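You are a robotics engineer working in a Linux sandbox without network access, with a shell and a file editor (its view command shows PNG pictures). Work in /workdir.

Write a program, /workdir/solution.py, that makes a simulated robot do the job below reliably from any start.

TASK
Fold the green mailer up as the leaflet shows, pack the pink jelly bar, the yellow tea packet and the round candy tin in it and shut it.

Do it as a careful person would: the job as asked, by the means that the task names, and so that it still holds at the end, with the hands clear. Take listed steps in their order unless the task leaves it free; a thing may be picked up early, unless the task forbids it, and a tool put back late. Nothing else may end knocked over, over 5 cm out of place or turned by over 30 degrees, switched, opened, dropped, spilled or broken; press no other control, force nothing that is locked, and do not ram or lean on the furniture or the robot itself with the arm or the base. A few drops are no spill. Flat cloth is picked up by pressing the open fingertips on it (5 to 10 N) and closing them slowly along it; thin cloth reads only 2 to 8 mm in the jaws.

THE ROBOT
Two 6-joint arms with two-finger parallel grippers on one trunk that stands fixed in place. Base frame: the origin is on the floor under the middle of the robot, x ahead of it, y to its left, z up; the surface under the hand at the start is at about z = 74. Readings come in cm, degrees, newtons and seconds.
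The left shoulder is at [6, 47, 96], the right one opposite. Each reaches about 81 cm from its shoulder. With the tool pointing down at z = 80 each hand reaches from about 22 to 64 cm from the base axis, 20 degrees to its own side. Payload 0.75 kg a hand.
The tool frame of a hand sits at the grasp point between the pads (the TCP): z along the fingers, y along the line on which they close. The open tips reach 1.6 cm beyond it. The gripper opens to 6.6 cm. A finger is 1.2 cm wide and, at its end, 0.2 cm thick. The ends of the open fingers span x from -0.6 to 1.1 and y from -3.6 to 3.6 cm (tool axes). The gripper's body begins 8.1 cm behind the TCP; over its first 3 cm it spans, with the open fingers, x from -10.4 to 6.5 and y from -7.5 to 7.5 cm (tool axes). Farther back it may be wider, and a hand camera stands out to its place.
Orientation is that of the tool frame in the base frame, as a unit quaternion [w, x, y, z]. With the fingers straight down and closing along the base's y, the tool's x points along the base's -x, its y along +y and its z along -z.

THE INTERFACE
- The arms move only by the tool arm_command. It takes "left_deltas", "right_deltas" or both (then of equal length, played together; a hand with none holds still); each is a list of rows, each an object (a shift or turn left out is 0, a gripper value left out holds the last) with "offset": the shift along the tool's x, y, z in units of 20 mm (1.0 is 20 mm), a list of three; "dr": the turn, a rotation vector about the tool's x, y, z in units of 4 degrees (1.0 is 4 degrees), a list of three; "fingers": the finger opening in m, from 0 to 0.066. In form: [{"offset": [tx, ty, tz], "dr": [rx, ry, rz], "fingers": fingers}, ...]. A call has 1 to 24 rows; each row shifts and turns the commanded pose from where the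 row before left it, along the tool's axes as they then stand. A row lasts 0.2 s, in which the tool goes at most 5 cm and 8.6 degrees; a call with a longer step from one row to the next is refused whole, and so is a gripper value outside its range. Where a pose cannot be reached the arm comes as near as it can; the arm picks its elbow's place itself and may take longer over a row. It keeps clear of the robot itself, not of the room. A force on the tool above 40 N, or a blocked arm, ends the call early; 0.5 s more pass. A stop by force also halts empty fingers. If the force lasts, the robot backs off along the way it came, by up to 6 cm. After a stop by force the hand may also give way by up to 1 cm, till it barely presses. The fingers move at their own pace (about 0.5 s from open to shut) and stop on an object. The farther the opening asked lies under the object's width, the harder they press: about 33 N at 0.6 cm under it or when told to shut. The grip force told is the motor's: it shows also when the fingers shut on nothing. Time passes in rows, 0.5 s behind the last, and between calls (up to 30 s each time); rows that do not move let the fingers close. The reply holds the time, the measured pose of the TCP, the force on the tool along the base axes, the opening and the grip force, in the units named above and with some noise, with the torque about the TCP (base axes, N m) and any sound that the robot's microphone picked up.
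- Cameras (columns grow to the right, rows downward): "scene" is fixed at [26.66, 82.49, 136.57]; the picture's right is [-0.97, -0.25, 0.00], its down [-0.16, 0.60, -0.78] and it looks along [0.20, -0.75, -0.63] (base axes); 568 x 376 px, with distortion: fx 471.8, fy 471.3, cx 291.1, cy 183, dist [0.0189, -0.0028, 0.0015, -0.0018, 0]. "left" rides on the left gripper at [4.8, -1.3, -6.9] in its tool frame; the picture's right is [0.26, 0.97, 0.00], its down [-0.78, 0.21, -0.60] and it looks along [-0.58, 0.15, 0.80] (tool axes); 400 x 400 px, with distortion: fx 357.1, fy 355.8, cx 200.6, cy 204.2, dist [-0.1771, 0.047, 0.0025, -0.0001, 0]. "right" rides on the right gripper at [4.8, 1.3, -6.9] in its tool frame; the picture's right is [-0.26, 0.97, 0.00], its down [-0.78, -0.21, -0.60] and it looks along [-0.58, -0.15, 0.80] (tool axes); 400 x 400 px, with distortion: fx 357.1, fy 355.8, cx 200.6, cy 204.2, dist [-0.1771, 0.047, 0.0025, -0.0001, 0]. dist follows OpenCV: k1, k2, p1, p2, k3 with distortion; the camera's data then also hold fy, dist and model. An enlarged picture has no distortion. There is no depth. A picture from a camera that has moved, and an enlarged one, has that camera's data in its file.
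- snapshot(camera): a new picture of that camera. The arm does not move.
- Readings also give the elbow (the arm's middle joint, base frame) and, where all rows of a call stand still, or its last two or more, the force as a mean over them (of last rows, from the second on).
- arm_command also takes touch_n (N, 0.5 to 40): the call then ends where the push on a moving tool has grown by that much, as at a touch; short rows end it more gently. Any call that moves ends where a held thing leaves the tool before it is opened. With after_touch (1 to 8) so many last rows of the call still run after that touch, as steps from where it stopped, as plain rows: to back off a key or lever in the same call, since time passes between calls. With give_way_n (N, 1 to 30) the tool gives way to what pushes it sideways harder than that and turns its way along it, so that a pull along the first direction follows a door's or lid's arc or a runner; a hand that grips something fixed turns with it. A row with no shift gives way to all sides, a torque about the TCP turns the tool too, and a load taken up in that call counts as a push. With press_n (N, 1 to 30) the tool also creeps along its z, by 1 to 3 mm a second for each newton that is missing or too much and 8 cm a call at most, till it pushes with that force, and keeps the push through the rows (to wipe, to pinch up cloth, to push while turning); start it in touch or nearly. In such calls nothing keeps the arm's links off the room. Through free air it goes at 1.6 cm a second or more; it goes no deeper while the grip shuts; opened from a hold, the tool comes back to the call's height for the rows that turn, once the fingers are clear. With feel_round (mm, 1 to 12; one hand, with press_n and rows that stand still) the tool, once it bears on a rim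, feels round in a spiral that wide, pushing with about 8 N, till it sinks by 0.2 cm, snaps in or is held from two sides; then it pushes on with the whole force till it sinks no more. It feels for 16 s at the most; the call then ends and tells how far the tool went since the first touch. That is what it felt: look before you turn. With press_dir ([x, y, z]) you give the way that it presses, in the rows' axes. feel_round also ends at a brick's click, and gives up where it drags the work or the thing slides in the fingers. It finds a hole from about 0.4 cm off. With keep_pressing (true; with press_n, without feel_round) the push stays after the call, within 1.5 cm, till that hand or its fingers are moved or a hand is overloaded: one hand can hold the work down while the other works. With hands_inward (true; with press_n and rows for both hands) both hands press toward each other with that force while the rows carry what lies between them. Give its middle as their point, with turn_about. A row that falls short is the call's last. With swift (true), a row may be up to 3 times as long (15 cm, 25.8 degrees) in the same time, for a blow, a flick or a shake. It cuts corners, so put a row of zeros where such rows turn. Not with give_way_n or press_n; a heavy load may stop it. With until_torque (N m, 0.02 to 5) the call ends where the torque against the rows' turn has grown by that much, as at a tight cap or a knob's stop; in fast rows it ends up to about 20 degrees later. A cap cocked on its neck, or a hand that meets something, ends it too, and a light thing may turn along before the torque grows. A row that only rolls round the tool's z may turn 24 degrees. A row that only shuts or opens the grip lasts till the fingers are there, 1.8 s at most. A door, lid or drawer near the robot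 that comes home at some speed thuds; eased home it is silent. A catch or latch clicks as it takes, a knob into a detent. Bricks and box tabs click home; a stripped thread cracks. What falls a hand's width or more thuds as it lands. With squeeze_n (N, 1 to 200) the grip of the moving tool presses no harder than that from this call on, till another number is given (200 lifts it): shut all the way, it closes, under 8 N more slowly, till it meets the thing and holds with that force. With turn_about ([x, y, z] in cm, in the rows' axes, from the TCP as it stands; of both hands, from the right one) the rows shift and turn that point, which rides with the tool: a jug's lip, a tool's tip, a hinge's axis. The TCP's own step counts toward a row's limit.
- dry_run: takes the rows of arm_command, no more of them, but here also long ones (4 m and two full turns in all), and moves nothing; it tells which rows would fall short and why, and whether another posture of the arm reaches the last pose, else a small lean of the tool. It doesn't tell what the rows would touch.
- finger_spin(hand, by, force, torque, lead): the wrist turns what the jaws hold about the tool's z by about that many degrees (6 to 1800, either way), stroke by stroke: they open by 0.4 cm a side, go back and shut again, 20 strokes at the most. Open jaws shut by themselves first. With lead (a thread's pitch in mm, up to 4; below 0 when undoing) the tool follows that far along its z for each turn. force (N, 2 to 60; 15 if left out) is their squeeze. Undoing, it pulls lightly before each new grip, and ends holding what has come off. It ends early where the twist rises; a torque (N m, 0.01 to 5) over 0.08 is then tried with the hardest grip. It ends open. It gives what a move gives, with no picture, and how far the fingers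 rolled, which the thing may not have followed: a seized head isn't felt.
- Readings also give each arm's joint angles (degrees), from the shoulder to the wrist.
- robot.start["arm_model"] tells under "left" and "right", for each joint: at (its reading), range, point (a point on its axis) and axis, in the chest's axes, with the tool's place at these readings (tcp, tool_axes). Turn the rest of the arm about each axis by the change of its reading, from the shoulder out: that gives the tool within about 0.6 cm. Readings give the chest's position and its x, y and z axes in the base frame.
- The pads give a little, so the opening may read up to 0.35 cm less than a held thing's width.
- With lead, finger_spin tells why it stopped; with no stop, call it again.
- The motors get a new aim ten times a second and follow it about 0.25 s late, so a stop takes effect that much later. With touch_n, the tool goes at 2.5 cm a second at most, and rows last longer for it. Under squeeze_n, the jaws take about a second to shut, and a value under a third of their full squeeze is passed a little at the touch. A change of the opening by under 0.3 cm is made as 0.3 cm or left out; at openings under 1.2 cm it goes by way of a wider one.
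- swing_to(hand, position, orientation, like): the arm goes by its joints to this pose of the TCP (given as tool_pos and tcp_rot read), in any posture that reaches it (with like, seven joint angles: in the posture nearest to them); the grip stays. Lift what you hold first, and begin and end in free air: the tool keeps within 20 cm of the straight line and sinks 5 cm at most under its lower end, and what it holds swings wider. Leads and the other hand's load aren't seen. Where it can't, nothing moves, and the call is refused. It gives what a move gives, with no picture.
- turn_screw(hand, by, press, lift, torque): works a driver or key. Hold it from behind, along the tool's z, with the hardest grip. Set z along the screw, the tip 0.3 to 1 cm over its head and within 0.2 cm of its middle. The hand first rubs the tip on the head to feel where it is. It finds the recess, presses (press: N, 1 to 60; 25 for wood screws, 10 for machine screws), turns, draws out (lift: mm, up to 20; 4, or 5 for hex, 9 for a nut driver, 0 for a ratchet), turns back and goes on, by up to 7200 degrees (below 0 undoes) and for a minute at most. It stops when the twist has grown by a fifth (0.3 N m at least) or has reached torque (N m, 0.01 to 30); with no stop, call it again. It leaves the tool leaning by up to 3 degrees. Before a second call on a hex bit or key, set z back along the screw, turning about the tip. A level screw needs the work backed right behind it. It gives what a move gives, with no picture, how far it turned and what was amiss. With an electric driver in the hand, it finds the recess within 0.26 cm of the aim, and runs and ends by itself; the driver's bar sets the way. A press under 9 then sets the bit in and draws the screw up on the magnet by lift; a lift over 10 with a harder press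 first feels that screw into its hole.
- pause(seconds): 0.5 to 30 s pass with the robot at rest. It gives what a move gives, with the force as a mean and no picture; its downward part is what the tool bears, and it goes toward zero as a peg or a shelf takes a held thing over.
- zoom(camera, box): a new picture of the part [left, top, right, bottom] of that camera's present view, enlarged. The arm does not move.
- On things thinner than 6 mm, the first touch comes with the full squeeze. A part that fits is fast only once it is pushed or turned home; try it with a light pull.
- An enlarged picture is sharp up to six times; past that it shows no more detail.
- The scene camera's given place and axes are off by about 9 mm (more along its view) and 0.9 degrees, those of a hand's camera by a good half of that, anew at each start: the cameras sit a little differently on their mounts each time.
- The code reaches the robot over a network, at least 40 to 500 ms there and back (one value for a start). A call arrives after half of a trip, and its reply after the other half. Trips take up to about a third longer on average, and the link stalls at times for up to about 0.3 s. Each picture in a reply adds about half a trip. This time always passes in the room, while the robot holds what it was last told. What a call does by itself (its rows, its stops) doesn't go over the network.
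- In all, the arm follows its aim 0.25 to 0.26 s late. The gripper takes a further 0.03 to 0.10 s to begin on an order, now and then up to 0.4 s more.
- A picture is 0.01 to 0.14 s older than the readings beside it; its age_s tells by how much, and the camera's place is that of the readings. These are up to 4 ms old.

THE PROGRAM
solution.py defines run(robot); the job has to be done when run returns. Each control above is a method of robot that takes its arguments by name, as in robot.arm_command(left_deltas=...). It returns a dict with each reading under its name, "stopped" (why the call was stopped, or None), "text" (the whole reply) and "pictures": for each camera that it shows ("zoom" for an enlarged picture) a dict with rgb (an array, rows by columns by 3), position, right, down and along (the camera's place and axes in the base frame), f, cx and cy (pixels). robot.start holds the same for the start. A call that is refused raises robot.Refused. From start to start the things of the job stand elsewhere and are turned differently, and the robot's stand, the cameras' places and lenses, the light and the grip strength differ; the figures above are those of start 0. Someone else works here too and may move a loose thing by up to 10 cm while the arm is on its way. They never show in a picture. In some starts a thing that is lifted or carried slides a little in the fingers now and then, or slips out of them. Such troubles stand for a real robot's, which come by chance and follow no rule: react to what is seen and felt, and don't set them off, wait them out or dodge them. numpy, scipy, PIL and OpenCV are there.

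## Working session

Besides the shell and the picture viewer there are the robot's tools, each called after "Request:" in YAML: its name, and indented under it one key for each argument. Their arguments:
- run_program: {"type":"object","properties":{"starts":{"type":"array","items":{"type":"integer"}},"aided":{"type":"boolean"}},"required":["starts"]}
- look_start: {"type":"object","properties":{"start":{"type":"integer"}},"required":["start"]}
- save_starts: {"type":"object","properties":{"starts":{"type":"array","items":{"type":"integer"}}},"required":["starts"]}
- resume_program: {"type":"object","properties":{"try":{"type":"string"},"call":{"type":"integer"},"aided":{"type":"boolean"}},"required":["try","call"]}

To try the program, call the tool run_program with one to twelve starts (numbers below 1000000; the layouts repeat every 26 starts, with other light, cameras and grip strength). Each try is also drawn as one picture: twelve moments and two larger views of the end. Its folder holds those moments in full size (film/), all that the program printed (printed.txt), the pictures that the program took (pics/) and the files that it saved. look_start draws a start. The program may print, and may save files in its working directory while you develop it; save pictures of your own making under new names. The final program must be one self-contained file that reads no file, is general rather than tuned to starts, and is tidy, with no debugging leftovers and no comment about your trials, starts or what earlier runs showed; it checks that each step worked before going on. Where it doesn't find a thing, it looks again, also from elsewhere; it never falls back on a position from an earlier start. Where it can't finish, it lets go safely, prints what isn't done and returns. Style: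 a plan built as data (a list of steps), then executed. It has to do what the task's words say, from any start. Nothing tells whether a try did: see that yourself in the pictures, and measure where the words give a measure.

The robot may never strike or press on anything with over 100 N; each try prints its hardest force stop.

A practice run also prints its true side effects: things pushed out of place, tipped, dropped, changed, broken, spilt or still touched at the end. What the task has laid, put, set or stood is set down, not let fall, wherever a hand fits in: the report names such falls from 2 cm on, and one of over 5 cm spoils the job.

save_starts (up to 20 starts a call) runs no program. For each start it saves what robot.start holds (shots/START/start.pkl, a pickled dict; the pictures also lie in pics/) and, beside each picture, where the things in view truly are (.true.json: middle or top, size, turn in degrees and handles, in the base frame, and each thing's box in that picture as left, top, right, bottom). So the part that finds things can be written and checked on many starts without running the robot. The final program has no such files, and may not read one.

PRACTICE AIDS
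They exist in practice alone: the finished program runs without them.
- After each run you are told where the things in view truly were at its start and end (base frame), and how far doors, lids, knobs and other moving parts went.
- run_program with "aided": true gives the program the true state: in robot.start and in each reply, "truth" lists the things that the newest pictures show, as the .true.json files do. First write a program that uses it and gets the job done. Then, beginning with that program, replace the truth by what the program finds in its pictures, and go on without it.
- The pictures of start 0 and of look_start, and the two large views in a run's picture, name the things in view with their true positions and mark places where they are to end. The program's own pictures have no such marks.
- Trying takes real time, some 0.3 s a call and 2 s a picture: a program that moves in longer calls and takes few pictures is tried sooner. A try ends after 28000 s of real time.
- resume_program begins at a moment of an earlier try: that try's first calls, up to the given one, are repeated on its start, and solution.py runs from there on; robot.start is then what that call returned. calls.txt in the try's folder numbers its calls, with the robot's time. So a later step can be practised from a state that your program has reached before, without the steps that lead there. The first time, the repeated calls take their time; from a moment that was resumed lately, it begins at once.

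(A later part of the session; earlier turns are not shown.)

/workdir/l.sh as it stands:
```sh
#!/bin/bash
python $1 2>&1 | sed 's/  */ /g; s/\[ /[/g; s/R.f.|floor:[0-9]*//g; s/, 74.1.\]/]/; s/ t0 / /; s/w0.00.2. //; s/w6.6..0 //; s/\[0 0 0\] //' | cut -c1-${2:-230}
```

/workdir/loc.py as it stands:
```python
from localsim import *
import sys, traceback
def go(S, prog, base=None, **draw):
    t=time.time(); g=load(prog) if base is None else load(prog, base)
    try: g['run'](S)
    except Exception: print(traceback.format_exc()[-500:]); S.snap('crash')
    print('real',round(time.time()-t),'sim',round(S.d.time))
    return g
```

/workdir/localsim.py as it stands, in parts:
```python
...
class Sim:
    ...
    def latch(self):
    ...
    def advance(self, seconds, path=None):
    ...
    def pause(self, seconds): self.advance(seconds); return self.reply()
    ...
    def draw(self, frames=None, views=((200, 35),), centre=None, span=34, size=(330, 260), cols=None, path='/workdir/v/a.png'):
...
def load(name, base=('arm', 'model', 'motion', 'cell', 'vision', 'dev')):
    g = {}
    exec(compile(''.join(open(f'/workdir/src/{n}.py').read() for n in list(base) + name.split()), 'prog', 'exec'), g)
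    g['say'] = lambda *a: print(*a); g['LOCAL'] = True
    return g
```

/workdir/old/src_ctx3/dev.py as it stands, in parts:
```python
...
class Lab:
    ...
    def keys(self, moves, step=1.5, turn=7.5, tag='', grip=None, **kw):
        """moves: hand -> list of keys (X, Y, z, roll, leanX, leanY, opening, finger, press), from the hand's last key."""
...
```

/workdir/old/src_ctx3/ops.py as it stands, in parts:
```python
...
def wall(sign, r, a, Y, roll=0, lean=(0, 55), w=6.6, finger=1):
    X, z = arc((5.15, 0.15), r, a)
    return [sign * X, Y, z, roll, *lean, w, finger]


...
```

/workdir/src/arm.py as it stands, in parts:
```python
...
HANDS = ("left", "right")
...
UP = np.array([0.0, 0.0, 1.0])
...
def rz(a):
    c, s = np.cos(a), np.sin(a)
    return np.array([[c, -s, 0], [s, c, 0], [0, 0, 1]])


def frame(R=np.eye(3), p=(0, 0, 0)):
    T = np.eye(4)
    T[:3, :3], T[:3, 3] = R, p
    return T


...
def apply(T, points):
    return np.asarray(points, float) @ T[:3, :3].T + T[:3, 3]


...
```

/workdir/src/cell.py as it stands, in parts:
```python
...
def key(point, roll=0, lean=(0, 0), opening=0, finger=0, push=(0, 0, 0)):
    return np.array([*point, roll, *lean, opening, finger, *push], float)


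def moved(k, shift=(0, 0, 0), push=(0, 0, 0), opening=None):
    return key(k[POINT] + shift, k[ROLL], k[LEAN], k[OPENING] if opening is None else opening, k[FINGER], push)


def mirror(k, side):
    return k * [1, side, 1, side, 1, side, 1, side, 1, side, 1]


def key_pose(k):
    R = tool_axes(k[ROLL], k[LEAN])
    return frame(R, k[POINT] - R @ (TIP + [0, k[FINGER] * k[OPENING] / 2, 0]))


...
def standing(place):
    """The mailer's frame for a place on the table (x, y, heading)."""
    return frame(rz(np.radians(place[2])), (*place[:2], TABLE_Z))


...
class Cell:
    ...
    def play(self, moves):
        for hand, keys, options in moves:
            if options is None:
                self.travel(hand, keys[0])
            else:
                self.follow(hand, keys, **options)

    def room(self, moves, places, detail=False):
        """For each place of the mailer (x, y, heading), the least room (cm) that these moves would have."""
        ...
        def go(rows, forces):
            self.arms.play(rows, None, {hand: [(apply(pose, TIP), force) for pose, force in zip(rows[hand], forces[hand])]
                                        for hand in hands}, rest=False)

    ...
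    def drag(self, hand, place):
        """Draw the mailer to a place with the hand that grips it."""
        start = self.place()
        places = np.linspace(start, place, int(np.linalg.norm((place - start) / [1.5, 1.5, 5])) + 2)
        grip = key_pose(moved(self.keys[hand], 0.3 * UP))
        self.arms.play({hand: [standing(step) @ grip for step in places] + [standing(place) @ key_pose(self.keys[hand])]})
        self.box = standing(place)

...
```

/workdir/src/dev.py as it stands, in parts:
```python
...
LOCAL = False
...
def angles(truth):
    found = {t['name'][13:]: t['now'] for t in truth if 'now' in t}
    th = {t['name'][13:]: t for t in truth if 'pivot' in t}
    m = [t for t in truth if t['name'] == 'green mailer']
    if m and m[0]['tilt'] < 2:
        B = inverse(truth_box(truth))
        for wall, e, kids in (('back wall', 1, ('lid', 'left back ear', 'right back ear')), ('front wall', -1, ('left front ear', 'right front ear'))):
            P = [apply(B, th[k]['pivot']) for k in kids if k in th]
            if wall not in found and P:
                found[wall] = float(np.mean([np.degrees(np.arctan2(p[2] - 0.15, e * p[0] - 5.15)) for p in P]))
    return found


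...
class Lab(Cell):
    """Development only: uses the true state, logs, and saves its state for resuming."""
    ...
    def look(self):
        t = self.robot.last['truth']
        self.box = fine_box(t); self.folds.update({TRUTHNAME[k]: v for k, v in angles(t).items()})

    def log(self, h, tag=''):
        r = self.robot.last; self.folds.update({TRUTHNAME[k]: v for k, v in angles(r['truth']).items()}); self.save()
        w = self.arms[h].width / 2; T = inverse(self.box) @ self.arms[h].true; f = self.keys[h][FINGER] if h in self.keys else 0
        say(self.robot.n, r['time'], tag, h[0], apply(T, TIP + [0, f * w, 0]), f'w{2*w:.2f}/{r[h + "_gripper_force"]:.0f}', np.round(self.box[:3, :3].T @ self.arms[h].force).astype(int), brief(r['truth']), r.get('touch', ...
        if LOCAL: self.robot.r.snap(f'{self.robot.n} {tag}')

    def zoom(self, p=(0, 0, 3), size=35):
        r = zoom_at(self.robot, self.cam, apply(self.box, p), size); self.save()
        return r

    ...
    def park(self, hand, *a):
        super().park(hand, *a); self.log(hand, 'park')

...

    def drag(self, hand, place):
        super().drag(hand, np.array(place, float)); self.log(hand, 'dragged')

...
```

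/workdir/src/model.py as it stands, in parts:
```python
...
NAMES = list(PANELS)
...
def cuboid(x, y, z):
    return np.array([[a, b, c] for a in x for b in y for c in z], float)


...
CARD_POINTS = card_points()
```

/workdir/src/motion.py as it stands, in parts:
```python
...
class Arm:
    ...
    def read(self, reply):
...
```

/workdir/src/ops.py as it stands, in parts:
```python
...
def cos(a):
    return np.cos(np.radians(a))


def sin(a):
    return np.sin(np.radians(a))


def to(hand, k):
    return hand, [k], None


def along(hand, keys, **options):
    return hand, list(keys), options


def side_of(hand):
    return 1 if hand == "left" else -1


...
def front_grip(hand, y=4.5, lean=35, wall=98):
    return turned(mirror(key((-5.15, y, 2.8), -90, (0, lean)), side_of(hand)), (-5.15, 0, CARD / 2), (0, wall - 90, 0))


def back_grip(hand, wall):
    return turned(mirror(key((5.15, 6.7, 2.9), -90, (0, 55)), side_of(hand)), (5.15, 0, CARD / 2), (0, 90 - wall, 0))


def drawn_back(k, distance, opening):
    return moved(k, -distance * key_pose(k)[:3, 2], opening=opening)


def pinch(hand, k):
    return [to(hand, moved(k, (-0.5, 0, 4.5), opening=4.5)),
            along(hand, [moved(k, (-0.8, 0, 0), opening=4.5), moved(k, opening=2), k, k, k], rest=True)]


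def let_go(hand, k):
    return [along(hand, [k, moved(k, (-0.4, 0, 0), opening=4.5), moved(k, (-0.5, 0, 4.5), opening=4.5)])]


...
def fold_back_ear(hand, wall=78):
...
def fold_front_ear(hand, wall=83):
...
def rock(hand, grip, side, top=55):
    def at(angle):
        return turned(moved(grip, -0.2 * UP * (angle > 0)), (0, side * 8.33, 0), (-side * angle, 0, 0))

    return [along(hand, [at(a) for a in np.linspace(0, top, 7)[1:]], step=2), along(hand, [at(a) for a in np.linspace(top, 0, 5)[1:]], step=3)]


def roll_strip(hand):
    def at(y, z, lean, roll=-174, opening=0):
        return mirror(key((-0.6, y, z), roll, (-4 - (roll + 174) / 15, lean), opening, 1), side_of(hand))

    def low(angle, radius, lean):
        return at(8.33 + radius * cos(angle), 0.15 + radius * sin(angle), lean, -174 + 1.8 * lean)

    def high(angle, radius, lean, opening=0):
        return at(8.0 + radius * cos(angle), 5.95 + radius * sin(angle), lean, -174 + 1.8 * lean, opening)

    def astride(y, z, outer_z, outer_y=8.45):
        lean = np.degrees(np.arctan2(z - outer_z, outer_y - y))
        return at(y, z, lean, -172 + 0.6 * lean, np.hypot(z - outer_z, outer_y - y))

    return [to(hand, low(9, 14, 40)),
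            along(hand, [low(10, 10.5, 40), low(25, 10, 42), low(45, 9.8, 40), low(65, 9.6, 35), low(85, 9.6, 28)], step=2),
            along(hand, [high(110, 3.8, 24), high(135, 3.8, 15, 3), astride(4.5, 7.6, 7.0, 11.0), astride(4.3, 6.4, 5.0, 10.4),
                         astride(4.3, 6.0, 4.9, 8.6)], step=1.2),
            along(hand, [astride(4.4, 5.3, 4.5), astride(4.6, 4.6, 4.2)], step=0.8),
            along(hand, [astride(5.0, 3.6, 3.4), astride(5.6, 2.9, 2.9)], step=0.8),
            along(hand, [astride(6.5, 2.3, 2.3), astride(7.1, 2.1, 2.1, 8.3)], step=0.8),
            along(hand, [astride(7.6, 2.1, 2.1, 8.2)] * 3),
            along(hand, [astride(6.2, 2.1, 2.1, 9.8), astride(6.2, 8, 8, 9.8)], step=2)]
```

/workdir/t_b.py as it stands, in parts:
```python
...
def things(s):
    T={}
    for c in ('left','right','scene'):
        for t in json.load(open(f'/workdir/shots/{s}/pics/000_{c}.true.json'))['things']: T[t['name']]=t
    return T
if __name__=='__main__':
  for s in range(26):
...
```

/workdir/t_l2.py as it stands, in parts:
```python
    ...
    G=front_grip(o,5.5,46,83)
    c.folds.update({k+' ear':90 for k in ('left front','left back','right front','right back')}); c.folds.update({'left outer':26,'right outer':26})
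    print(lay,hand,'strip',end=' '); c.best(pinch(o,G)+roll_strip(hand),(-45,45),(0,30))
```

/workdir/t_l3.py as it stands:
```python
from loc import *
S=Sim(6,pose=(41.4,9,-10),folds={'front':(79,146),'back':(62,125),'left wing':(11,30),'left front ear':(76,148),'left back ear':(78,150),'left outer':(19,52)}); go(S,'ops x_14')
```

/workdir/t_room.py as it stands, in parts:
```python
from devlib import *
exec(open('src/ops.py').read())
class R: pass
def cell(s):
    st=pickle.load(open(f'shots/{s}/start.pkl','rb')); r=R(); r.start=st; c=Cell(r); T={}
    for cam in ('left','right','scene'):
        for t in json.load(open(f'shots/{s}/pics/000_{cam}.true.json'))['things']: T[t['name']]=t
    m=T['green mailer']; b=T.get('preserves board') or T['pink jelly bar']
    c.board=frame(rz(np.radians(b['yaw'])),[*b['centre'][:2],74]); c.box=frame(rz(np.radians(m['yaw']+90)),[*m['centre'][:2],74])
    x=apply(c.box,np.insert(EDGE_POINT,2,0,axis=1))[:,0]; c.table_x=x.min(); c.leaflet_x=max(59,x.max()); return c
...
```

```bash
cd /workdir && cat localsim.py
```

```text
"""My own rough model of the cell, for designing motions."""
import mujoco, pickle, json, time, copy
import numpy as np, cv2
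from scipy.spatial import ConvexHull
from scipy.spatial.transform import Rotation
_g = {}
exec(''.join(open(f'/workdir/src/{n}.py').read() for n in ['arm', 'model']), _g)
globals().update({k: v for k, v in _g.items() if not k.startswith('__')})
KP = np.array([150, 265, 227, 30, 37, 10.4]); KV = KP * np.array([.13, .1, .1, .15, .15, .12])
TRUTHNAME = {'front': 'front wall', 'back': 'back wall', 'lid': 'lid', 'flap': 'flap'}
for s in ('left', 'right'):
    TRUTHNAME.update({s + ' front ear': s + ' front ear', s + ' back ear': s + ' back ear', s + ' wing': s + ' lid wing', s + ' outer': s + ' outer wall', s + ' top': s + ' wall top', s + ' inner': s + ' inner wall'})
ITEMS = {'pink jelly bar': (8, 3.4, 1.8), 'yellow tea packet': (6.6, 4.4, 1.8), 'round candy tin': (5, 5, 1.8)}
PAR = dict(my=0.0077, mu=0.55, mut=0.4, muc=0.4, dens=0.05, latch=8, lock=False, lo=-60, hi=178, backyield=12)
def f3(v): return ' '.join(f'{x:.6g}' for x in np.ravel(v))
def quat(R): x, y, z, w = Rotation.from_matrix(R).as_quat(); return [w, x, y, z]
def crease_len(n):
    _, c, a, o = PANELS[n]; o = np.array(o); on = o[np.abs((o - c) @ a) < 0.01]
    return np.ptp(on @ np.array([a[1], -a[0]]))
def restof(m): return np.interp(m, [0, 16, 40, 96, 138, 180], [0, 0, 17, 47, 74, 100])

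class Refused(Exception): pass

class Sim:
    Refused = Refused
    def __init__(self, start, pose=None, folds=None, offsets=None, verbose=False, **par):
        self.par = P = dict(PAR, **par); self.verbose = verbose
        st = pickle.load(open(f'/workdir/shots/{start}/start.pkl', 'rb')); self.st = st
        T = {}
        for c in ('left', 'right', 'scene'):
            for t in json.load(open(f'/workdir/shots/{start}/pics/000_{c}.true.json'))['things']: T[t['name']] = t
        m = T['green mailer']; pose = pose or (*m['centre'][:2], m['yaw'] + 90)
        self.kin = {h: Kinematics(h, st) for h in HANDS}
        self.offsets = offsets or {h: np.zeros(6) for h in HANDS}
        meshes = []; self.hull = {}
        def mesh(name, pts, extra):
            meshes.append(f'<mesh name="{name}" vertex="{f3(np.array(pts) / 100)}"/>'); self.hull[name] = np.array(pts, float)
            return f'<geom name="{name}" type="mesh" mesh="{name}" {extra}/>'
        def panel(n):
            par_, c, a, o = PANELS[n]; o = np.array(o, float)
            if n == 'front': o = np.array([(-5.15, 8), (-10.75, 8), (-10.75, -8), (-5.15, -8)])
            if 'ear' in n: o[:, 0] = np.sign(o[:, 0]) * np.maximum(np.abs(o[:, 0]), 5.75)
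            area = ConvexHull(o).volume
            g = mesh(n, [[x, y, z] for x, y in o for z in (0, CARD)], f'mass="{area * P["dens"] / 1000}" friction="{P["muc"]}" contype="1" conaffinity="15"')
            j = '<freejoint name="floor"/>' if not par_ else f'<joint name="{n}" pos="{f3([c[0] / 100, c[1] / 100, .0015])}" axis="{a[1]} {-a[0]} 0" range="{np.radians(P["lo"])} {np.radians(P["hi"])}" armature="{2e-5}" damping="{4e-4 * crease_len(n) / 5}"/>'
            at_ = f'pos="{f3([pose[0] / 100, pose[1] / 100, .7401])}" quat="{f3(quat(rz(np.radians(pose[2]))))}"' if not par_ else ''
            return f'<body name="{n}" {at_}>{j}{g}' + ''.join(panel(k) for k in NAMES if PANELS[k][0] == n) + '</body>'
        def arm(h):
            K = self.kin[h]; H = hand_hulls(h, 0); L = h[0].upper()
            ct = 'contype="2" conaffinity="13"' if h == 'left' else 'contype="4" conaffinity="11"'
            ex = f'mass="0.08" friction="{P["mu"]}" priority="1" condim="4" {ct}'
            def J(k, ax): return f'<joint name="{h}{k}" axis="{ax}" armature="{[.2, .395, .383, .05, .05, .02][k]}" damping="{KV[k]}" solreffriction="0.005 1" solimpfriction="0.99 0.999 0.001"/>'
            I = '<inertial pos="0 0 0" mass="0.5" diaginertia=".003 .003 .003"/>'
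            up = ry(K.kink) @ UP * K.upper / 100
            names = ['rail', 'body', 'cam', 'd405']
            parts = ''.join(mesh(f'{L}.{n}', H[2 + i], ex) for i, n in enumerate(names))
            fing = ''.join(f'<body name="{L}.f{i}" gravcomp="1"><joint name="{h}f{i}" type="slide" axis="0 {s} 0" range="0 0.034" armature="0.3" damping="50"/>{mesh(f"{L}.f{i}", H[i], ex)}</body>' for i, s in ((0, 1), (1, -1)))
            fore = mesh(f'{L}.fore', cuboid((0, K.fore + 3), (-3, 3), (-2.5, 2.5)), ex)
            return (f'<body name="{h}0" gravcomp="1" pos="{f3(K.shoulder / 100)}">{I}{J(0, "0 0 1")}<body gravcomp="1">{I}{J(1, "0 1 0")}'
                    f'<body gravcomp="1" pos="{f3(up)}" quat="{f3(quat(ry(-np.pi / 2)))}">{I}{J(2, "0 1 0")}<body name="{L}.fore" gravcomp="1">{I}{J(3, "1 0 0")}{fore}'
                    f'<body gravcomp="1" pos="{K.fore / 100} 0 0">{I}{J(4, "0 1 0")}<body gravcomp="1">{I}{J(5, "1 0 0")}'
                    f'<body name="{L}.tool" gravcomp="1" pos="{K.wrist / 100} 0 0" quat="{f3(quat(ry(np.pi / 2)))}">{parts}{fing}</body></body></body></body></body></body></body>')
        things = ''
        b = T.get('preserves board') or T.get('pink jelly bar'); self.board = b
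        def thing(name, c, yaw, pts, mass):
            return f'<body name="{name}" pos="{f3(np.array(c) / 100)}" quat="{f3(quat(rz(np.radians(yaw))))}"><freejoint/>' + mesh(name, pts, f'mass="{mass}" friction="0.5" contype="8" conaffinity="15"') + '</body>'
        things += thing('preserves board', [*b['centre'][:2], 74.45], b['yaw'], cuboid((-6, 6), (-12.5, 12.5), (-.45, .45)), .15)
        for k, (n, s) in enumerate(ITEMS.items()):
            t = T.get(n) or {'centre': [*(np.array(b['centre'][:2]) + rz(np.radians(b['yaw']))[:2, 1] * 8 * [0, 1, -1][k]), 75.8], 'yaw': b['yaw']}
            pts = cuboid((-s[0] / 2, s[0] / 2), (-s[1] / 2, s[1] / 2), (-.9, .9)) if k < 2 else [[2.5 * np.cos(a), 2.5 * np.sin(a), z] for a in np.arange(24) * np.pi / 12 for z in (-.9, .9)]
            things += thing(n, t['centre'], t['yaw'], pts, .03)
        world = arm('left') + arm('right') + panel('floor') + things
        world += mesh('platform', cuboid((0, 17.3), (-60, 60), (74.6, 83.3)), 'contype="8" conaffinity="6"')
        world += mesh('leaflet', [[x, y, z] for y in (-15, 45) for x, z in ((max(59.3, pose[0] + 26.3), 74), (max(59.3, pose[0] + 26.3) + 20, 104), (105, 74))], 'contype="8" conaffinity="7"')
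        eq = ''.join(f'<joint joint1="{h}f0" joint2="{h}f1" solref="0.004 1"/>' for h in HANDS)
        eq += ''.join(f'<connect name="{s} tab" body1="{s} inner" body2="floor" anchor="0 {sg * .2025} .0015" active="false" solref="0.01 1"/>' for s, sg in (('left', 1), ('right', -1)))
        eq += ''.join(f'<weld name="{h} {w}" body1="{h[0].upper()}.tool" body2="{w}" active="false" solref="0.004 1" solimp="0.98 0.995 0.001"/>' for h in HANDS for w in ('front', 'back'))
        act = ''.join(f'<position name="{h}{k}" joint="{h}{k}" kp="{KP[k]}"/>' for h in HANDS for k in range(6)) + ''.join(f'<position name="{h}g" joint="{h}f0" kp="22000" forcerange="-66 66"/>' for h in HANDS)
        xml = f'''<mujoco><compiler angle="radian"/><option timestep="0.002" integrator="implicitfast" cone="elliptic" impratio="20"><flag multiccd="enable"/></option>
        <default><geom solref="0.004 1" solimp="0.98 0.995 0.001"/></default><asset>{"".join(meshes)}</asset>
        <worldbody><geom name="table" type="plane" size="2 2 .1" pos="0 0 .74" friction="{P["mut"]}" contype="8" conaffinity="15"/>{world}</worldbody><equality>{eq}</equality><actuator>{act}</actuator></mujoco>'''
        self.m = M = mujoco.MjModel.from_xml_string(xml); self.d = D = mujoco.MjData(M)
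        self.jq = {h: np.array([M.joint(f'{h}{k}').qposadr[0] for k in range(6)]) for h in HANDS}
        self.jv = {h: np.array([M.joint(f'{h}{k}').dofadr[0] for k in range(6)]) for h in HANDS}
        self.hq = np.array([M.joint(n).qposadr[0] for n in NAMES[1:]]); self.hj = np.array([M.joint(n).id for n in NAMES[1:]])
        self.my = np.array([crease_len(n) for n in NAMES[1:]]) * P['my']
        self.rest = np.zeros(len(self.hq)); self.top = np.zeros(len(self.hq))
        for n, v in (folds or {}).items():
            k = NAMES.index(n) - 1; now, top = v if np.ndim(v) else (restof(v), v)
            D.qpos[self.hq[k]] = np.radians(now); self.top[k] = top; self.rest[k] = restof(top)
        self.aim, self.goal, self.w, self.wgoal, self.squeeze, self.hist = {}, {}, {}, {}, {}, []
        for h in HANDS:
            q = self.kin[h].joints(st[h + '_joint angles']); D.qpos[self.jq[h]] = q + self.offsets[h]
            self.aim[h] = self.kin[h].pose(q); self.goal[h] = q; self.w[h] = self.wgoal[h] = 6.6; self.squeeze[h] = 200
            for i in (0, 1): D.qpos[M.joint(f'{h}f{i}').qposadr[0]] = .033
        self.welded = {h: False for h in HANDS}; self.filt = {h: np.zeros(3) for h in HANDS}; self.touch = {}; self.frames = []; self.clicks = []; self.film = None
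        mujoco.mj_forward(M, D); self.advance(0.3)
        self.start = dict(self.reply(), arm_model=st['arm_model'], pictures=st['pictures']); self.start['chest position'] = st['chest position']

    def creases(self):
        a = np.degrees(self.d.qpos[self.hq]); self.top = np.maximum(self.top, a)
        span = np.maximum(self.top - restof(self.top), 16)
        self.rest = np.clip(self.rest, a - span, a + np.where(self.top > 16, self.par['backyield'], 16))
        self.m.qpos_spring[self.hq] = np.radians(self.rest); self.m.jnt_stiffness[self.hj] = self.my / np.radians(span)

    def latch(self):
        M, D = self.m, self.d
        for h in HANDS:
            self.welded[h] = False
            for w, sg in (('front', -1), ('back', 1)):
                e = M.equality(f'{h} {w}').id; L = h[0].upper(); rel = inverse(self.body(L + '.tool')) @ self.body(w)
                tip = apply(inverse(rel), TIP - [0, 0, .5])
                on = self.wgoal[h] < .1 and self.width(h) < .45 and abs(tip[2] - .15) < .3 and 5 < sg * tip[0] < 11 and abs(tip[1]) < 8 and abs(rel[1, 2]) > .9
                if on and not D.eq_active[e]:
                    M.eq_data[e, :3] = apply(inverse(rel), TIP) / 100; M.eq_data[e, 3:6] = TIP / 100; M.eq_data[e, 6:10] = quat(rel[:3, :3])
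                D.eq_active[e] = on
                if on: M.actuator_forcerange[12 + HANDS.index(h), 0] = -4; self.welded[h] = True
        for s, sg in (('left', 1), ('right', -1)):
            e = M.equality(s + ' tab').id
            if not D.eq_active[e]:
                p = apply(inverse(self.body('floor')) @ self.body(s + ' inner'), [0, sg * 20.25, .15])
                if abs(sg * p[1] - 7.67) < .12 and p[2] < .75:
                    M.eq_data[e, 3:6] = np.array([0, sg * 7.67, .49]) / 100; D.eq_active[e] = 1; self.clicks.append(s)

    def advance(self, seconds, path=None):
        M, D = self.m, self.d; f6 = np.zeros(6)
        n = int(round(seconds / 0.02)); q0 = dict(self.goal)
        for k in range(n):
            for h in (path or {}): self.goal[h] = q0[h] + (path[h] - q0[h]) * (k + 1) / n
            self.hist = self.hist[-6:] + [(dict(self.goal), dict(self.wgoal))]
            goal, wgoal = self.hist[0]
            for i, h in enumerate(HANDS):
                K = self.kin[h]; reach = np.hypot(*(K.links(goal[h])[1] - K.shoulder)[:2])
                up = np.radians([0.2, -0.15, 0.12, 0.2, 0.2, 0.2]); dn = np.radians([-0.18, -0.1 - 0.044 * reach, -0.7, -0.18, -0.33, -0.22])
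                D.ctrl[6 * i:6 * i + 6] = goal[h] + self.offsets[h] - (up + dn) / 2
                M.dof_frictionloss[self.jv[h]] = KP * (up - dn) / 2 * self.par.get('fric', 1)
                rate = 0.26 if self.squeeze[h] >= 100 or wgoal[h] > self.w[h] else (0.13 if self.squeeze[h] >= 8 else 0.035)
                self.w[h] += np.clip(wgoal[h] - self.w[h], -rate, rate)
                self.w[h] = max(self.w[h], self.width(h) - 0.7)
                D.ctrl[12 + i] = self.w[h] / 200 - (0.003 if wgoal[h] <= 0 and self.w[h] <= 0 else 0); M.actuator_forcerange[12 + i, 0] = -2 * (2 if self.welded[h] else min(self.squeeze[h], 33))
            for _ in range(2):
                self.creases(); mujoco.mj_step(M, D, 5)
            self.latch()
            if k % 2 == 0:
                for h in HANDS: self.filt[h] = .7 * self.filt[h] + .3 * self.rawforce(h)
            if k % 3 == 0:
                acc = {}
                for c in range(D.ncon):
                    a, b = sorted((M.geom(D.contact[c].geom1).name, M.geom(D.contact[c].geom2).name))
                    if a[1] == '.' or (a != 'table' and b != 'table'):
                        mujoco.mj_contactForce(M, D, c, f6); acc[a, b] = acc.get((a, b), 0) + f6[0]
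                for p, f in acc.items(): self.touch[p] = max(self.touch.get(p, 0), f)
            if self.film and D.time >= self.film[0]:
                self.film[0] = D.time + self.film[1]; self.snap()

    def snap(self, tag=''): self.frames.append((f'{self.d.time:.1f} {tag}', self.d.xpos.copy(), self.d.xmat.copy()))
    def body(self, n): b = self.d.body(n); return frame(b.xmat.reshape(3, 3).copy(), b.xpos * 100)
    def width(self, h): return sum(self.d.qpos[self.m.joint(f'{h}f{i}').qposadr[0]] for i in (0, 1)) * 100
    def folds(self): return dict(zip(NAMES[1:], np.degrees(self.d.qpos[self.hq])))
    def rawforce(self, h):
        M, D = self.m, self.d; f6 = np.zeros(6); F = np.zeros(3); L = h[0].upper() + '.'
        for c in range(D.ncon):
            k = D.contact[c]; sg = M.geom(k.geom2).name.startswith(L) * 1 - M.geom(k.geom1).name.startswith(L) * 1
            if sg: mujoco.mj_contactForce(M, D, c, f6); F += sg * k.frame.reshape(3, 3).T @ f6[:3]
        return F

    def force(self, h): return self.filt[h]

    def truth(self):
        F = self.body('floor'); yaw = np.degrees(np.arctan2(F[1, 0], F[0, 0])); f = self.folds()
        out = [{'name': 'green mailer', 'centre': np.round(apply(F, [0, 0, .15]), 2).tolist(), 'yaw': round(yaw - 90, 1), 'tilt': int(np.degrees(np.arccos(min(F[2, 2], 1))))}]
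        for n in NAMES[1:]:
            out.append({'name': 'green mailer ' + TRUTHNAME[n], 'now': f[n], 'pivot': apply(self.body(n), [*PANELS[n][1], .15]).tolist()})
        for n in list(ITEMS) + ['preserves board']:
            T = self.body(n); out.append({'name': n, 'centre': T[:3, 3].round(2).tolist(), 'yaw': np.degrees(np.arctan2(T[1, 0], T[0, 0])), 'size': ITEMS.get(n, (12, 25, .9))})
        return out

    def reply(self, stopped=None, text=''):
        r = {'time': round(self.d.time, 1), 'stopped': stopped, 'pictures': {}, 'truth': self.truth()}
        for i, h in enumerate(HANDS):
            K = self.kin[h]; q = self.d.qpos[self.jq[h]] - self.offsets[h]; T = K.pose(q)
            r.update({h + '_tool_pos': T[:3, 3].tolist(), h + '_tcp_rot': quat(T[:3, :3]), h + '_joint angles': np.insert(np.degrees(q) * K.sense, 2, 0).tolist(),
                      h + '_gripper_width': round(max(self.width(h), 0), 2), h + '_force': self.force(h).tolist(), h + '_gripper_force': max(-self.d.actuator_force[12 + i] / 2, 0)})
        r['text'] = text + ' '.join('sound: a click' for _ in self.clicks); self.clicks = []
        r['touch'] = ' '.join(f'{a}|{b}:{f:.0f}' if f >= 1 else f'{a}|{b}' for (a, b), f in sorted(self.touch.items()) if f > (0.05 if a[1] == '.' else 0.6) and 'preserves board' not in (a, b) or (f > .05 and a[1] == '.') or (f > .05 and (a in NAMES or b in NAMES) and 'preserves board' in (a, b))).replace('left ', 'l').replace('right ', 'r'); self.touch = {}
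        return r

    def blocked(self, h, T, w):
        q = self.kin[h].solve(T)
        if q is None: print(h, 'beyond reach'); return True
        if np.abs(q[[3, 5]]).max() > np.radians(175) or q[4] > np.radians(125) or q[1] > np.radians(70): print(h, 'joint limit', np.degrees(q)); return True
        for n, hull in enumerate(hand_hulls(h, w)):
            p = apply(T, hull); p = (p[:, None] + (p[None] - p[:, None]) * np.linspace(0, 1, 9)[:, None, None, None]).reshape(-1, 3)
            if ((p[:, 0] < 17.8) & (p[:, 2] < 83.8)).any(): print(h, 'keep-out', n, p[p[:, 2] < 83.8][:, 0].min()); return True
        return False

    def arm_command(self, left_deltas=None, right_deltas=None, squeeze_n=None, **kw):
        rows = {h: r for h, r in (('left', left_deltas), ('right', right_deltas)) if r}
        assert all(1 <= len(r) <= 24 for r in rows.values()) and len({len(r) for r in rows.values()}) == 1
        self.advance(0.16)
        for h in rows:
            if squeeze_n: self.squeeze[h] = squeeze_n
        text = ''
        for k in range(len(next(iter(rows.values())))):
            path = {}; still = True
            for h in rows:
                r = rows[h][k]; o = np.array(r.get('offset', [0, 0, 0])) * 2.; dr = np.array(r.get('dr', [0, 0, 0])) * 4.
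                if np.linalg.norm(o) > 5.01 or np.linalg.norm(dr) > (24.01 if np.abs(dr[:2]).max() < 1e-6 and not o.any() else 8.61) or not 0 <= r.get('fingers', 0) <= .066: raise Refused('step')
                T = self.aim[h] @ frame(rot(np.radians(dr)), o); w = r.get('fingers', self.wgoal[h] / 100) * 100
                if self.blocked(h, T, w): text = f'{h} hand out of reach: row {k + 1}'; break
                still &= not (o.any() or dr.any()) and w != self.wgoal[h]
                self.aim[h] = T; self.wgoal[h] = w; path[h] = self.kin[h].solve(T)
            if text: break
            self.advance(0.8 if still else 0.2, path)
            if max(np.linalg.norm(self.force(h)) for h in rows) > 48 and k > 0:
                for h in rows: self.goal[h] = self.d.qpos[self.jq[h]] - self.offsets[h]; self.aim[h] = self.kin[h].pose(self.goal[h])
                self.advance(0.5); return self.reply('force above 40 N')
        self.advance(0.66)
        return self.reply(None, text)

    def swing_to(self, hand, position, orientation, like=None):
        w, x, y, z = orientation; T = frame(Rotation.from_quat([x, y, z, w]).as_matrix(), position)
        if self.blocked(hand, T, self.wgoal[hand]): raise Refused('swing')
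        q = self.kin[hand].solve(T); self.aim[hand] = T
        self.advance(max(1.0, np.abs(q - self.goal[hand]).max() * 1.2), {hand: q}); self.advance(0.8)
        return self.reply()

    def pause(self, seconds): self.advance(seconds); return self.reply()
    def zoom(self, camera, box): self.snap('zoom'); return self.reply()
    def snapshot(self, camera): return self.reply()

    def draw(self, frames=None, views=((200, 35),), centre=None, span=34, size=(330, 260), cols=None, path='/workdir/v/a.png'):
        if frames is None: frames = self.frames or [('', self.d.xpos, self.d.xmat)]
        if not hasattr(self, 'faces'):
            self.faces = {}
            for n, p in self.hull.items():
                H = ConvexHull(p); eq = np.round(H.equations, 4); self.faces[n] = [(e[:3], p[np.unique(H.simplices[(eq == e).all(1)])]) for e in np.unique(eq, axis=0)]
        ims = []
        for az, el in views:
            for tag, xp, xm in frames:
                fb = self.m.body('floor').id; F = xm[fb].reshape(3, 3); c = xp[fb] * 100 + F @ (np.array(centre if centre is not None else (0, 0, 6.)))
                a, e = np.radians(az) + np.arctan2(F[1, 0], F[0, 0]), np.radians(el); toward = np.array([np.cos(a) * np.cos(e), np.sin(a) * np.cos(e), np.sin(e)])
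                right = np.array([-np.sin(a), np.cos(a), 0]); down = np.cross(right, toward); s = size[0] / span
                im = np.full((size[1], size[0], 3), 225, np.uint8); Z = np.full(size[::-1], -1e9); U, V = np.meshgrid(np.arange(size[0]), np.arange(size[1]))
                for n, faces in self.faces.items():
                    if n in ('leaflet',) or (n == 'platform' and np.cos(a) < -.3) or n.endswith('.fore'): continue
                    b = self.m.geom(n).bodyid[0]; R = xm[b].reshape(3, 3); o = xp[b] * 100
                    for nrm, p in faces:
                        N = R @ nrm
                        if N @ toward < 1e-3: continue
                        w = p @ R.T + o - c; uv = np.c_[w @ right, w @ down] * s + np.array(size) / 2
                        if (uv.max(0) < 0).any() or (uv.min(0) > size).any(): continue
                        hullpx = cv2.convexHull(np.round(np.clip(uv, -3000, 3000) * 4).astype(np.int32))
                        mask = np.zeros(size[::-1], np.uint8); cv2.fillConvexPoly(mask, hullpx, 1, shift=2); cv2.polylines(mask, [hullpx], True, 2, shift=2); k = mask > 0
                        z = np.clip((N @ w[0] - (N @ right) * (U[k] - size[0] / 2) / s - (N @ down) * (V[k] - size[1] / 2) / s) / (N @ toward), (w @ toward).min(), (w @ toward).max())
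                        col = {'L': (90, 110, 200), 'R': (200, 100, 90)}[n[0]] if n[1] == '.' else ((70, 170, 90) if nrm[2] > .5 else (170, 200, 120)) if n in NAMES else {'pink': (240, 130, 190), 'yell': (240, 220, 60), 'roun': (250, 250, 250), 'pres': (200, 160, 110)}.get(n[:4], (120, 120, 120))
                        sh = (0.6 + 0.4 * abs(N @ unit(toward + UP + .5 * right))) * np.where(mask[k] == 2, .55, 1)
                        win = z > Z[k]; idx = (V[k][win], U[k][win]); Z[idx] = z[win]; im[idx] = np.array(col) * sh[win, None]
                cv2.putText(im, tag, (3, 14), 0, .45, (0, 0, 0), 1); im[:, -1] = 0; im[-1] = 0; ims.append(im)
        cols = cols or min(len(frames), 5)
        W = np.zeros((size[1] * ((len(ims) + cols - 1) // cols), size[0] * cols, 3), np.uint8)
        for k, i in enumerate(ims): W[size[1] * (k // cols):size[1] * (k // cols + 1), size[0] * (k % cols):size[0] * (k % cols + 1)] = i
        cv2.imwrite(path, W[..., ::-1])

def load(name, base=('arm', 'model', 'motion', 'cell', 'vision', 'dev')):
    g = {}
    exec(compile(''.join(open(f'/workdir/src/{n}.py').read() for n in list(base) + name.split()), 'prog', 'exec'), g)
    g['say'] = lambda *a: print(*a); g['LOCAL'] = True
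    return g
```

```bash
cd /workdir && cat t_b.py | head -20; cat > t_room2.py <<'E'
from loc import *
from t_b import things
S=Sim(6,pose=(38,19,5)); g=load('ops'); globals().update(g)
c=Lab(S,6)
for h in HANDS: c.arms[h].offset[:]=0
LAY={}
for lay in range(26):
    t=things(lay); m=t['green mailer']; b=t.get('preserves board') or t['pink jelly bar']
    B=standing((*m['centre'][:2],m['yaw']+90)); x=apply(B,np.vstack(list(CARD_POINTS.values())))[:,0]
    LAY[lay]=(frame(rz(np.radians(b['yaw'])),(*b['centre'][:2],74)),x.min(),max(59,x.max()))
def survey(name,moves,folds,heads=range(-60,61,10),lays=(6,17,3,12,13,23,24,25),xs=np.arange(25,50,1.5),ys=range(0,32,2)):
    c.folds=folds
    places=np.array(list(product(xs,ys,heads)),float)
    c.board,c.table_x,c.leaflet_x=frame(p=(0,-200,74)),0,70
    places=places[c.room(moves,places)>-2.5]
    out=[]
    for lay in lays:
        c.board,c.table_x,c.leaflet_x=LAY[lay]
        if not len(places): break
        r=c.room(moves,places); k=np.argmax(r); d=c.room(moves,places[k][None],True)
        out.append(f"{lay}: {r[k]:.1f} {places[k].astype(int).tolist()} {[n for n,v in d.items() if v[0]<r[k]+.7] if r[k]<1.5 else ''}".replace("'",'').replace(' ',''))
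    print(name,' | '.join(out))
if __name__=='__main__':
    for lay,(B,tx,lx) in LAY.items():
        P=apply(B,cuboid((-6,6),(-12.5,12.5),[0])); P=P[np.argsort(-P[:,1])[:2],:2]
        print(lay,P.round().astype(int).tolist(),round(tx),end='; ')
    print()
    L={'front':89,'back':89,'left front ear':90,'left back ear':90,'left outer':90,'left top':90,'left inner':90}
    survey('R ears',pinch('left',front_grip('left',5.5,46,88))+fold_back_ear('right',88)+fold_front_ear('right',88),L)
    L.update({'right front ear':80,'right back ear':80})
    H=front_grip('left',0,0,90)
    survey('L rock right',pinch('left',H)+rock('left',H,-1),L)
    L['right outer']=17
    survey('R strip sweep',roll_strip('right')[:2],L)
    survey('R strip roll',roll_strip('right'),L)
E
python t_room2.py
```

```text
import json, numpy as np
def things(s):
    T={}
    for c in ('left','right','scene'):
        for t in json.load(open(f'/workdir/shots/{s}/pics/000_{c}.true.json'))['things']: T[t['name']]=t
    return T
if __name__=='__main__':
  for s in range(26):
    T=things(s); b=T.get('preserves board') or T['pink jelly bar']; a=np.radians(b['yaw']); R=np.array([[np.cos(a),-np.sin(a)],[np.sin(a),np.cos(a)]])
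    c=np.array([[x,y] for x in(-6,6) for y in (-12.5,12.5)])@R.T+b['centre'][:2]
    c=c[np.argsort(-c[:,1])[:2]]; c=c[np.argsort(c[:,0])]
    print(s,b['centre'][:2],b['yaw'],c.round().astype(int).tolist(),'mailer',[round(v) for v in T['green mailer']['centre'][:2]],round(T['green mailer']['yaw']+90))
0 [[57, -8], [32, -9]] 33; 1 [[28, -18], [54, -18]] 21; 2 [[51, -6], [26, -11]] 25; 3 [[60, 1], [36, -8]] 25; 4 [[55, -13], [30, -14]] 26; 5 [[37, -5], [25, -8]] 20; 6 [[49, -16], [25, -21]] 20; 7 [[56, -15], [31, -16]] 24; 8 [[54, -18], [30, -26]] 26; 9 [[27, -11], [52, -12]] 21; 10 [[24, -11], [49, -12]] 19; 11 [[39, -15], [50, -17]] 25; 12 [[29, -2], [51, -12]] 21; 13 [[45, -1], [51, -11]] 17; 14 [[35, -17], [58, -25]] 25; 15 [[24, -18], [48, -18]] 18; 16 [[48, -17], [23, -20]] 13; 17 [[51, -2], [26, -4]] 18; 18 [[52, -11], [27, -14]] 24; 19 [[25, -22], [49, -30]] 21; 20 [[48, -13], [24, -20]] 18; 21 [[31, -14], [55, -21]] 25; 22 [[24, -14], [48, -14]] 15; 23 [[45, -2], [22, -12]] 20; 24 [[58, -3], [34, -4]] 31; 25 [[62, -2], [38, -9]] 31; 
R ears 6:2.1[43,12,0] | 17:1.1[37,20,0][left-roll,right-reach,right-body,right-board] | 3:1.6[37,20,0] | 12:1.6[37,20,0] | 13:1.4[37,20,0][card-board,left-roll,right-reach,right-body,right-board] | 23:1.6[37,20,0] | 24:1.6[37,20,0] | 25:1.9[38,18,0]
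L rock right 6:7.8[41,30,-10] | 17:7.8[41,30,-10] | 3:8.9[46,30,-20] | 12:7.8[41,30,-10] | 13:7.8[41,30,-10] | 23:8.0[44,28,-20] | 24:10.4[49,30,-30] | 25:10.4[49,30,-30]
R strip sweep 6:4.5[29,18,10] | 17:1.4[47,16,-40][card-board,right-reach,right-body,right-board] | 3:2.9[35,18,0] | 12:1.9[35,10,40] | 13:2.0[26,24,10] | 23:2.3[26,24,10] | 24:1.4[47,16,-40][card-board,right-reach,right-body] | 25:2.9[37,16,0]
R strip roll 6:2.1[35,6,40] | 17:0.3[28,12,50][card-body,card-board,right-reach,right-board] | 3:1.8[31,12,10] | 12:1.2[29,10,50][right-reach,right-roll] | 13:0.8[25,14,10][card-body,right-body,right-board] | 23:0.8[28,14,20][right-reach,right-body,right-board] | 24:-0.2[34,10,0][card-board,edge] | 25:0.6[35,12,0][right-reach]
```

```bash
cd /workdir && cat > t_r3.py <<'E'
from t_room2 import *
L={'front':89,'back':85,'left front ear':80,'left back ear':80,'left outer':17}
def bp(h): B=back_grip(h,68); return [to(h, drawn_back(B, 8, 4.5)), along(h,[moved(B,opening=4.5),B,back_grip(h,85)])]
survey('L roll, R back',bp('right')+roll_strip('left'),L)
L={'front':89,'back':85,'right front ear':80,'right back ear':80,'right outer':17}
survey('R sweep, L back',bp('left')+roll_strip('right')[:2],L)
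L['right outer']=85
M=roll_strip('right'); M=[to('right',M[1][1][-1])]+M[2:]
survey('R closure, L back',[to('left',back_grip('left',85))]+M,L)
L={'front':89,'back':68,'right front ear':80,'right back ear':80}
G=front_grip('left',5.5,46,88)
survey('L rock leaning',pinch('left',G)+rock('left',G,-1),L)
L={'front':89,'back':89,'right front ear':90,'right back ear':90,'right outer':90,'right top':90,'right inner':90}
G=front_grip('right',5.5,46,88)
survey('L ears',pinch('right',G)+fold_back_ear('left',88)+fold_front_ear('left',88),L)
L.update({'left front ear':80,'left back ear':80})
survey('R rock leaning',pinch('right',G)+rock('right',G,1),L)
survey('L roll, R front',pinch('right',G)+roll_strip('left'),L)
E
python t_r3.py
```

```text
L roll, R back 6:3.0[43,8,-10] | 17:0.6[38,20,-10][left-roll,right-reach] | 3:1.1[31,4,-20][left-roll,right-board] | 12:1.1[40,18,-10][card-board,left-roll,right-reach] | 13:0.6[38,20,-10][left-roll,right-reach] | 23:0.8[38,18,-10][card-board,left-roll] | 24:0.6[38,20,-10][left-roll,right-reach] | 25:1.7[35,12,-20]
R sweep, L back 6:3.6[34,18,10] | 17:1.2[29,20,0][right-pitch,right-body,right-board] | 3:2.9[35,18,0] | 12:1.7[38,12,30] | 13:1.4[32,24,0][right-reach,right-pitch,right-board] | 23:1.4[32,24,0][right-reach,right-pitch,right-board] | 24:1.3[35,22,0][edge,right-reach,right-board] | 25:2.9[37,16,0]
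R closure, L back 6:6.2[37,0,10] | 17:2.6[32,10,10] | 3:3.7[35,6,10] | 12:2.3[34,10,0] | 13:3.2[32,8,10] | 23:3.3[34,8,10] | 24:1.5[37,8,-10] | 25:3.2[38,6,-10]
L rock leaning 6:6.5[38,8,-30] | 17:5.1[46,24,-10] | 3:5.7[49,26,-10] | 12:5.6[46,20,-10] | 13:4.9[47,26,0] | 23:5.1[47,24,0] | 24:6.1[49,24,-20] | 25:6.3[49,22,-20]
L ears 6:4.8[40,18,0] | 17:4.6[40,18,0] | 3:4.8[40,18,0] | 12:4.6[40,18,0] | 13:4.8[40,18,0] | 23:4.8[40,18,0] | 24:4.6[40,18,0] | 25:4.8[40,18,0]
R rock leaning 6:2.6[32,0,20] | 17:-0.5[29,6,20][card-board,right-reach] | 3:1.8[34,2,30] | 12:1.2[38,4,50][card-board,right-reach,right-board] | 13:0.8[29,4,20][card-body,right-reach,right-board] | 23:0.9[32,4,30][card-body,card-board,right-reach,right-board] | 24:-0.4[37,6,50][card-board] | 25:1.6[35,2,30]
L roll, R front 6:4.6[46,4,-10] | 17:2.8[44,12,-10] | 3:3.4[44,10,-10] | 12:3.2[49,14,0] | 13:3.0[44,12,-10] | 23:3.2[44,12,-10] | 24:2.8[44,12,-10] | 25:3.8[46,10,-10]
```

```bash
cd /workdir
python - <<'E'
p='localsim.py'; s=open(p).read()
s=s.replace("if 'ear' in n: o[:, 0] = np.sign(o[:, 0]) * np.maximum(np.abs(o[:, 0]), 5.75)","if 'ear' in n: o[:, 0] = np.sign(o[:, 0]) * np.maximum(np.abs(o[:, 0]), 5.6); o[2, 0] = o[1, 0]\n            if 'inner' in n: o[:, 1] = np.sign(o[:, 1]) * np.minimum(np.abs(o[:, 1]), 20.3)")
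s=s.replace("if abs(sg * p[1] - 7.67) < .12 and p[2] < .75:","if abs(sg * p[1] - 7.67) < .15 and p[2] < .68:")
s=s.replace("self.m.qpos_spring[self.hq] = np.radians(self.rest); self.m.jnt_stiffness[self.hj] = self.my / np.radians(span)","""if self.d.eq_active[2:4].any():
            for n in ('front', 'back'): k = NAMES.index(n) - 1; self.rest[k] = 89; span[k] = 4
        self.m.qpos_spring[self.hq] = np.radians(self.rest); self.m.jnt_stiffness[self.hj] = self.my / np.radians(span)""")
s=s.replace("mujoco.mj_forward(M, D); self.advance(0.3)","mujoco.mj_forward(M, D); self.latch(); self.clicks = []; self.advance(0.3)")
s=s.replace("for w, sg in (('front', -1), ('back', 1)):","for w, sg, lo, hi in (('front', -1, 5, 11), ('back', 1, 5, 11), ('flap', 1, 21, 26)):").replace("5 < sg * tip[0] < 11","lo < sg * tip[0] < hi").replace("for w in ('front', 'back'))","for w in ('front', 'back', 'flap'))")
s=s.replace("def load(name,","""def LOCKED(*sides):
    f = {'front': (89, 160), 'back': (89, 140)}
    for s in sides: f.update({s + ' front ear': (90, 150), s + ' back ear': (90, 150), s + ' outer': (90, 90), s + ' top': (90, 90), s + ' inner': (90, 110)})
    return f

def load(name,""")
open(p,'w').write(s)

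p='src/cell.py'; s=open(p).read()
s=s.replace('''    def drag(self, hand, place):
        """Draw the mailer to a place with the hand that grips it."""''','''    def drag(self, hand, place, followed=False):
        """Draw the mailer to a place with the hand that grips it; the other hand may keep its place on it."""''')
s=s.replace('''        grip = key_pose(moved(self.keys[hand], 0.3 * UP))
        self.arms.play({hand: [standing(step) @ grip for step in places] + [standing(place) @ key_pose(self.keys[hand])]})
''','''        self.arms.play({h: [standing(step) @ key_pose(moved(self.keys[h], 0.3 * UP)) for step in places]
                        + [standing(place) @ key_pose(self.keys[h])] for h in (HANDS if followed else [hand])})
''')
open(p,'w').write(s)
p='src/dev.py'; s=open(p).read()
s=s.replace("def drag(self, hand, place):\n        super().drag(hand, np.array(place, float))","def drag(self, hand, place, *a):\n        super().drag(hand, np.array(place, float), *a)")
open(p,'w').write(s)

p='src/ops.py'; s=open(p).read()
i=s.index('def roll_strip')
s=s[:i]+'''def strip_key(hand, y, z, lean, roll, opening=0, push=0):
    """The inner finger's tip by a side wall."""
    return mirror(key((-0.6, y, z), roll, (-4 - (roll + 174) / 15, lean), opening, 1, (0, 0, -push)), side_of(hand))


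def astride(hand, y, z, outer_z, outer_y=8.45, push=0):
    lean = np.degrees(np.arctan2(z - outer_z, outer_y - y))
    return strip_key(hand, y, z, lean, -172 + 0.6 * lean, np.hypot(z - outer_z, outer_y - y), push)


def raise_strip(hand):
    def at(angle, radius, lean):
        return strip_key(hand, 8.33 + radius * cos(angle), 0.15 + radius * sin(angle), lean, -174 + 1.8 * lean)

    return [to(hand, at(7, 14, 40)),
            along(hand, [at(8, 10.5, 40), at(25, 10, 42), at(45, 9.8, 40), at(65, 9.6, 35), at(85, 9.6, 28)], step=2)]


def roll_strip(hand):
    def at(angle, radius, lean, opening=0):
        return strip_key(hand, 8.0 + radius * cos(angle), 5.95 + radius * sin(angle), lean, -174 + 1.8 * lean, opening)

    return [along(hand, [at(110, 3.8, 24), at(135, 3.8, 15, 3), astride(hand, 4.5, 7.6, 7.0, 11.0),
                         astride(hand, 4.3, 6.4, 5.0, 10.4), astride(hand, 4.3, 6.0, 4.9, 8.6)], step=1.2),
            along(hand, [astride(hand, 4.4, 5.3, 4.5), astride(hand, 4.6, 4.6, 4.2), astride(hand, 5.0, 3.6, 3.4),
                         astride(hand, 5.6, 2.9, 2.9), astride(hand, 6.3, 3.0, 3.0)], step=0.8),
            along(hand, [astride(hand, 7.2, 3.4, 3.4, 8.4)] * 2, step=0.8)]


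def seat_tab(hand, opening=0.8):
    def at(z, push):
        return astride(hand, 7.9 - opening / 2, z, z, 7.9 + opening / 2, push)

    return [along(hand, [at(3.4, 0)] * 2), along(hand, [at(2.2, 8), at(1.4, 10)], step=0.4)]


def leave_strip(hand):
    return [along(hand, [astride(hand, 6.4, 2.6, 2.6, 9.6), astride(hand, 6.4, 8, 8, 9.6)], step=2)]


def on_lid(angle, s, y, off=0.0):
    """A point s cm from the lid's crease and off cm outside its plane; the lid stands upright at angle 0."""
    return 5.15 - s * sin(angle) + off * cos(angle), y, 5.95 + s * cos(angle) + off * sin(angle)


def open_lid(hand, start=0, end=-50):
    def at(angle, off=-0.4):
        return mirror(key(on_lid(angle, 8, 4.5, off), -130, (-30 - 0.3 * angle, 42)), side_of(hand))

    return [to(hand, at(start, -2.5)), along(hand, [at(a) for a in np.linspace(start, end, 5)], step=2),
            along(hand, [at(end / 2), at(0, -1)], step=3)]
'''
open(p,'w').write(s)
E
cat > src/x_20.py <<'E'
def run(robot):
    c = Lab(robot, 6, ('046_start6', 132)); c.look()
    G = front_grip('left', 5.5, 46, 89)
    c.play(pinch('left', G)); c.drag('left', (37, 16, 0)); c.look()
    c.play(open_lid('right')); c.look()
    c.drag('left', (37, 19, 0)); c.look()
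    c.play(fold_back_ear('right', 89) + fold_front_ear('right', 89)); c.park('right'); c.look()
    c.drag('left', (42, 20, -10)); c.play(rock('left', G, -1)); c.drag('left', (33, 20, 0)); c.look(); c.zoom()
    c.play(raise_strip('right')); c.drag('left', (34, 9, 5), True); c.look()
    c.play(roll_strip('right'))
    for opening in (0.8, 0.7, 0.85):
        c.play(seat_tab('right', opening))
        if 'click' in c.arms.text: break
        c.play([along('right', [astride('right', 7.2, 2, 2, 8.6), astride('right', 7.2, 3.4, 3.4, 8.6)])])
    c.play(leave_strip('right')); c.park('right'); c.look()
    c.play(let_go('left', G)); c.park('left')
    if not LOCAL: c.zoom(); r = c.robot.pause(seconds=1); c.log('left')
E
cat > t_l1.py <<'E'
from loc import *
S=Sim(6,pose=(42.4,8.7,-12),folds={**LOCKED('left'),'right front ear':(-20,0),'left wing':(10,0)})
for n,v in (('right front ear',-20),('left wing',10)): S.rest[NAMES.index(n)-1]=v
go(S,'ops x_20')
S.draw(S.frames[3:28:2][:12],views=((215,30),),cols=4,size=(300,240))
E
./l.sh t_l1.py 260 | sed 's/liw=90 //; s/low=90 //; s/lwt=90 //; s/lbe=90 //; s/lfe=90 //; s/bw=89 //; s/fw=89 //; s/llw=10 //; s/l[a-z ]*|l[a-z ]*[a-z]:*[0-9]* *//g'
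```

```text
5 13.3 to l [-5.73 5.48 7.33] w4.50/0 [42.4, 8.7] -102.0 liw=96 lwt=83 rfe=-20 |linner 
6 18.0 play l [-4.48 4.54 4.76] w0.45/2 [-4 -5 10] [43.57, 9.29, 74.36] -95.3 t1 fw=91 liw=77 lwt=102 rfe=-20 L.f0|front:27 L.f0|ltop:29 L.f1|front:33 ffront|linner:8 front|ltop:12 
7 21.2 dragged l [-3.88 4.2 4.84] w0.43/2 [1 -5 9] [38.68, 16.3, 74.62] -84.4 t2 fw=90 liw=78 lwt=101 rfe=-20 L.f0|ltop:13 L.f1|front:4 
10 29.6 to r [2.64 -4.5 13.94] [38.65, 16.29, 74.56] -84.5 t2 fw=90 liw=79 lwt=100 rfe=-20 L.f0|ltop:10 L.f1|front:3 
Traceback (most recent call last):
 File "/workdir/loc.py", line 5, in go
 try: g['run'](S)
 ~~~~~~~~^^^
 File "prog", line 1163, in run
 File "prog", line 610, in play
 File "prog", line 966, in follow
 File "prog", line 601, in follow
 File "prog", line 400, in play
Trouble: the right hand does not reach

real 5 sim 30
```

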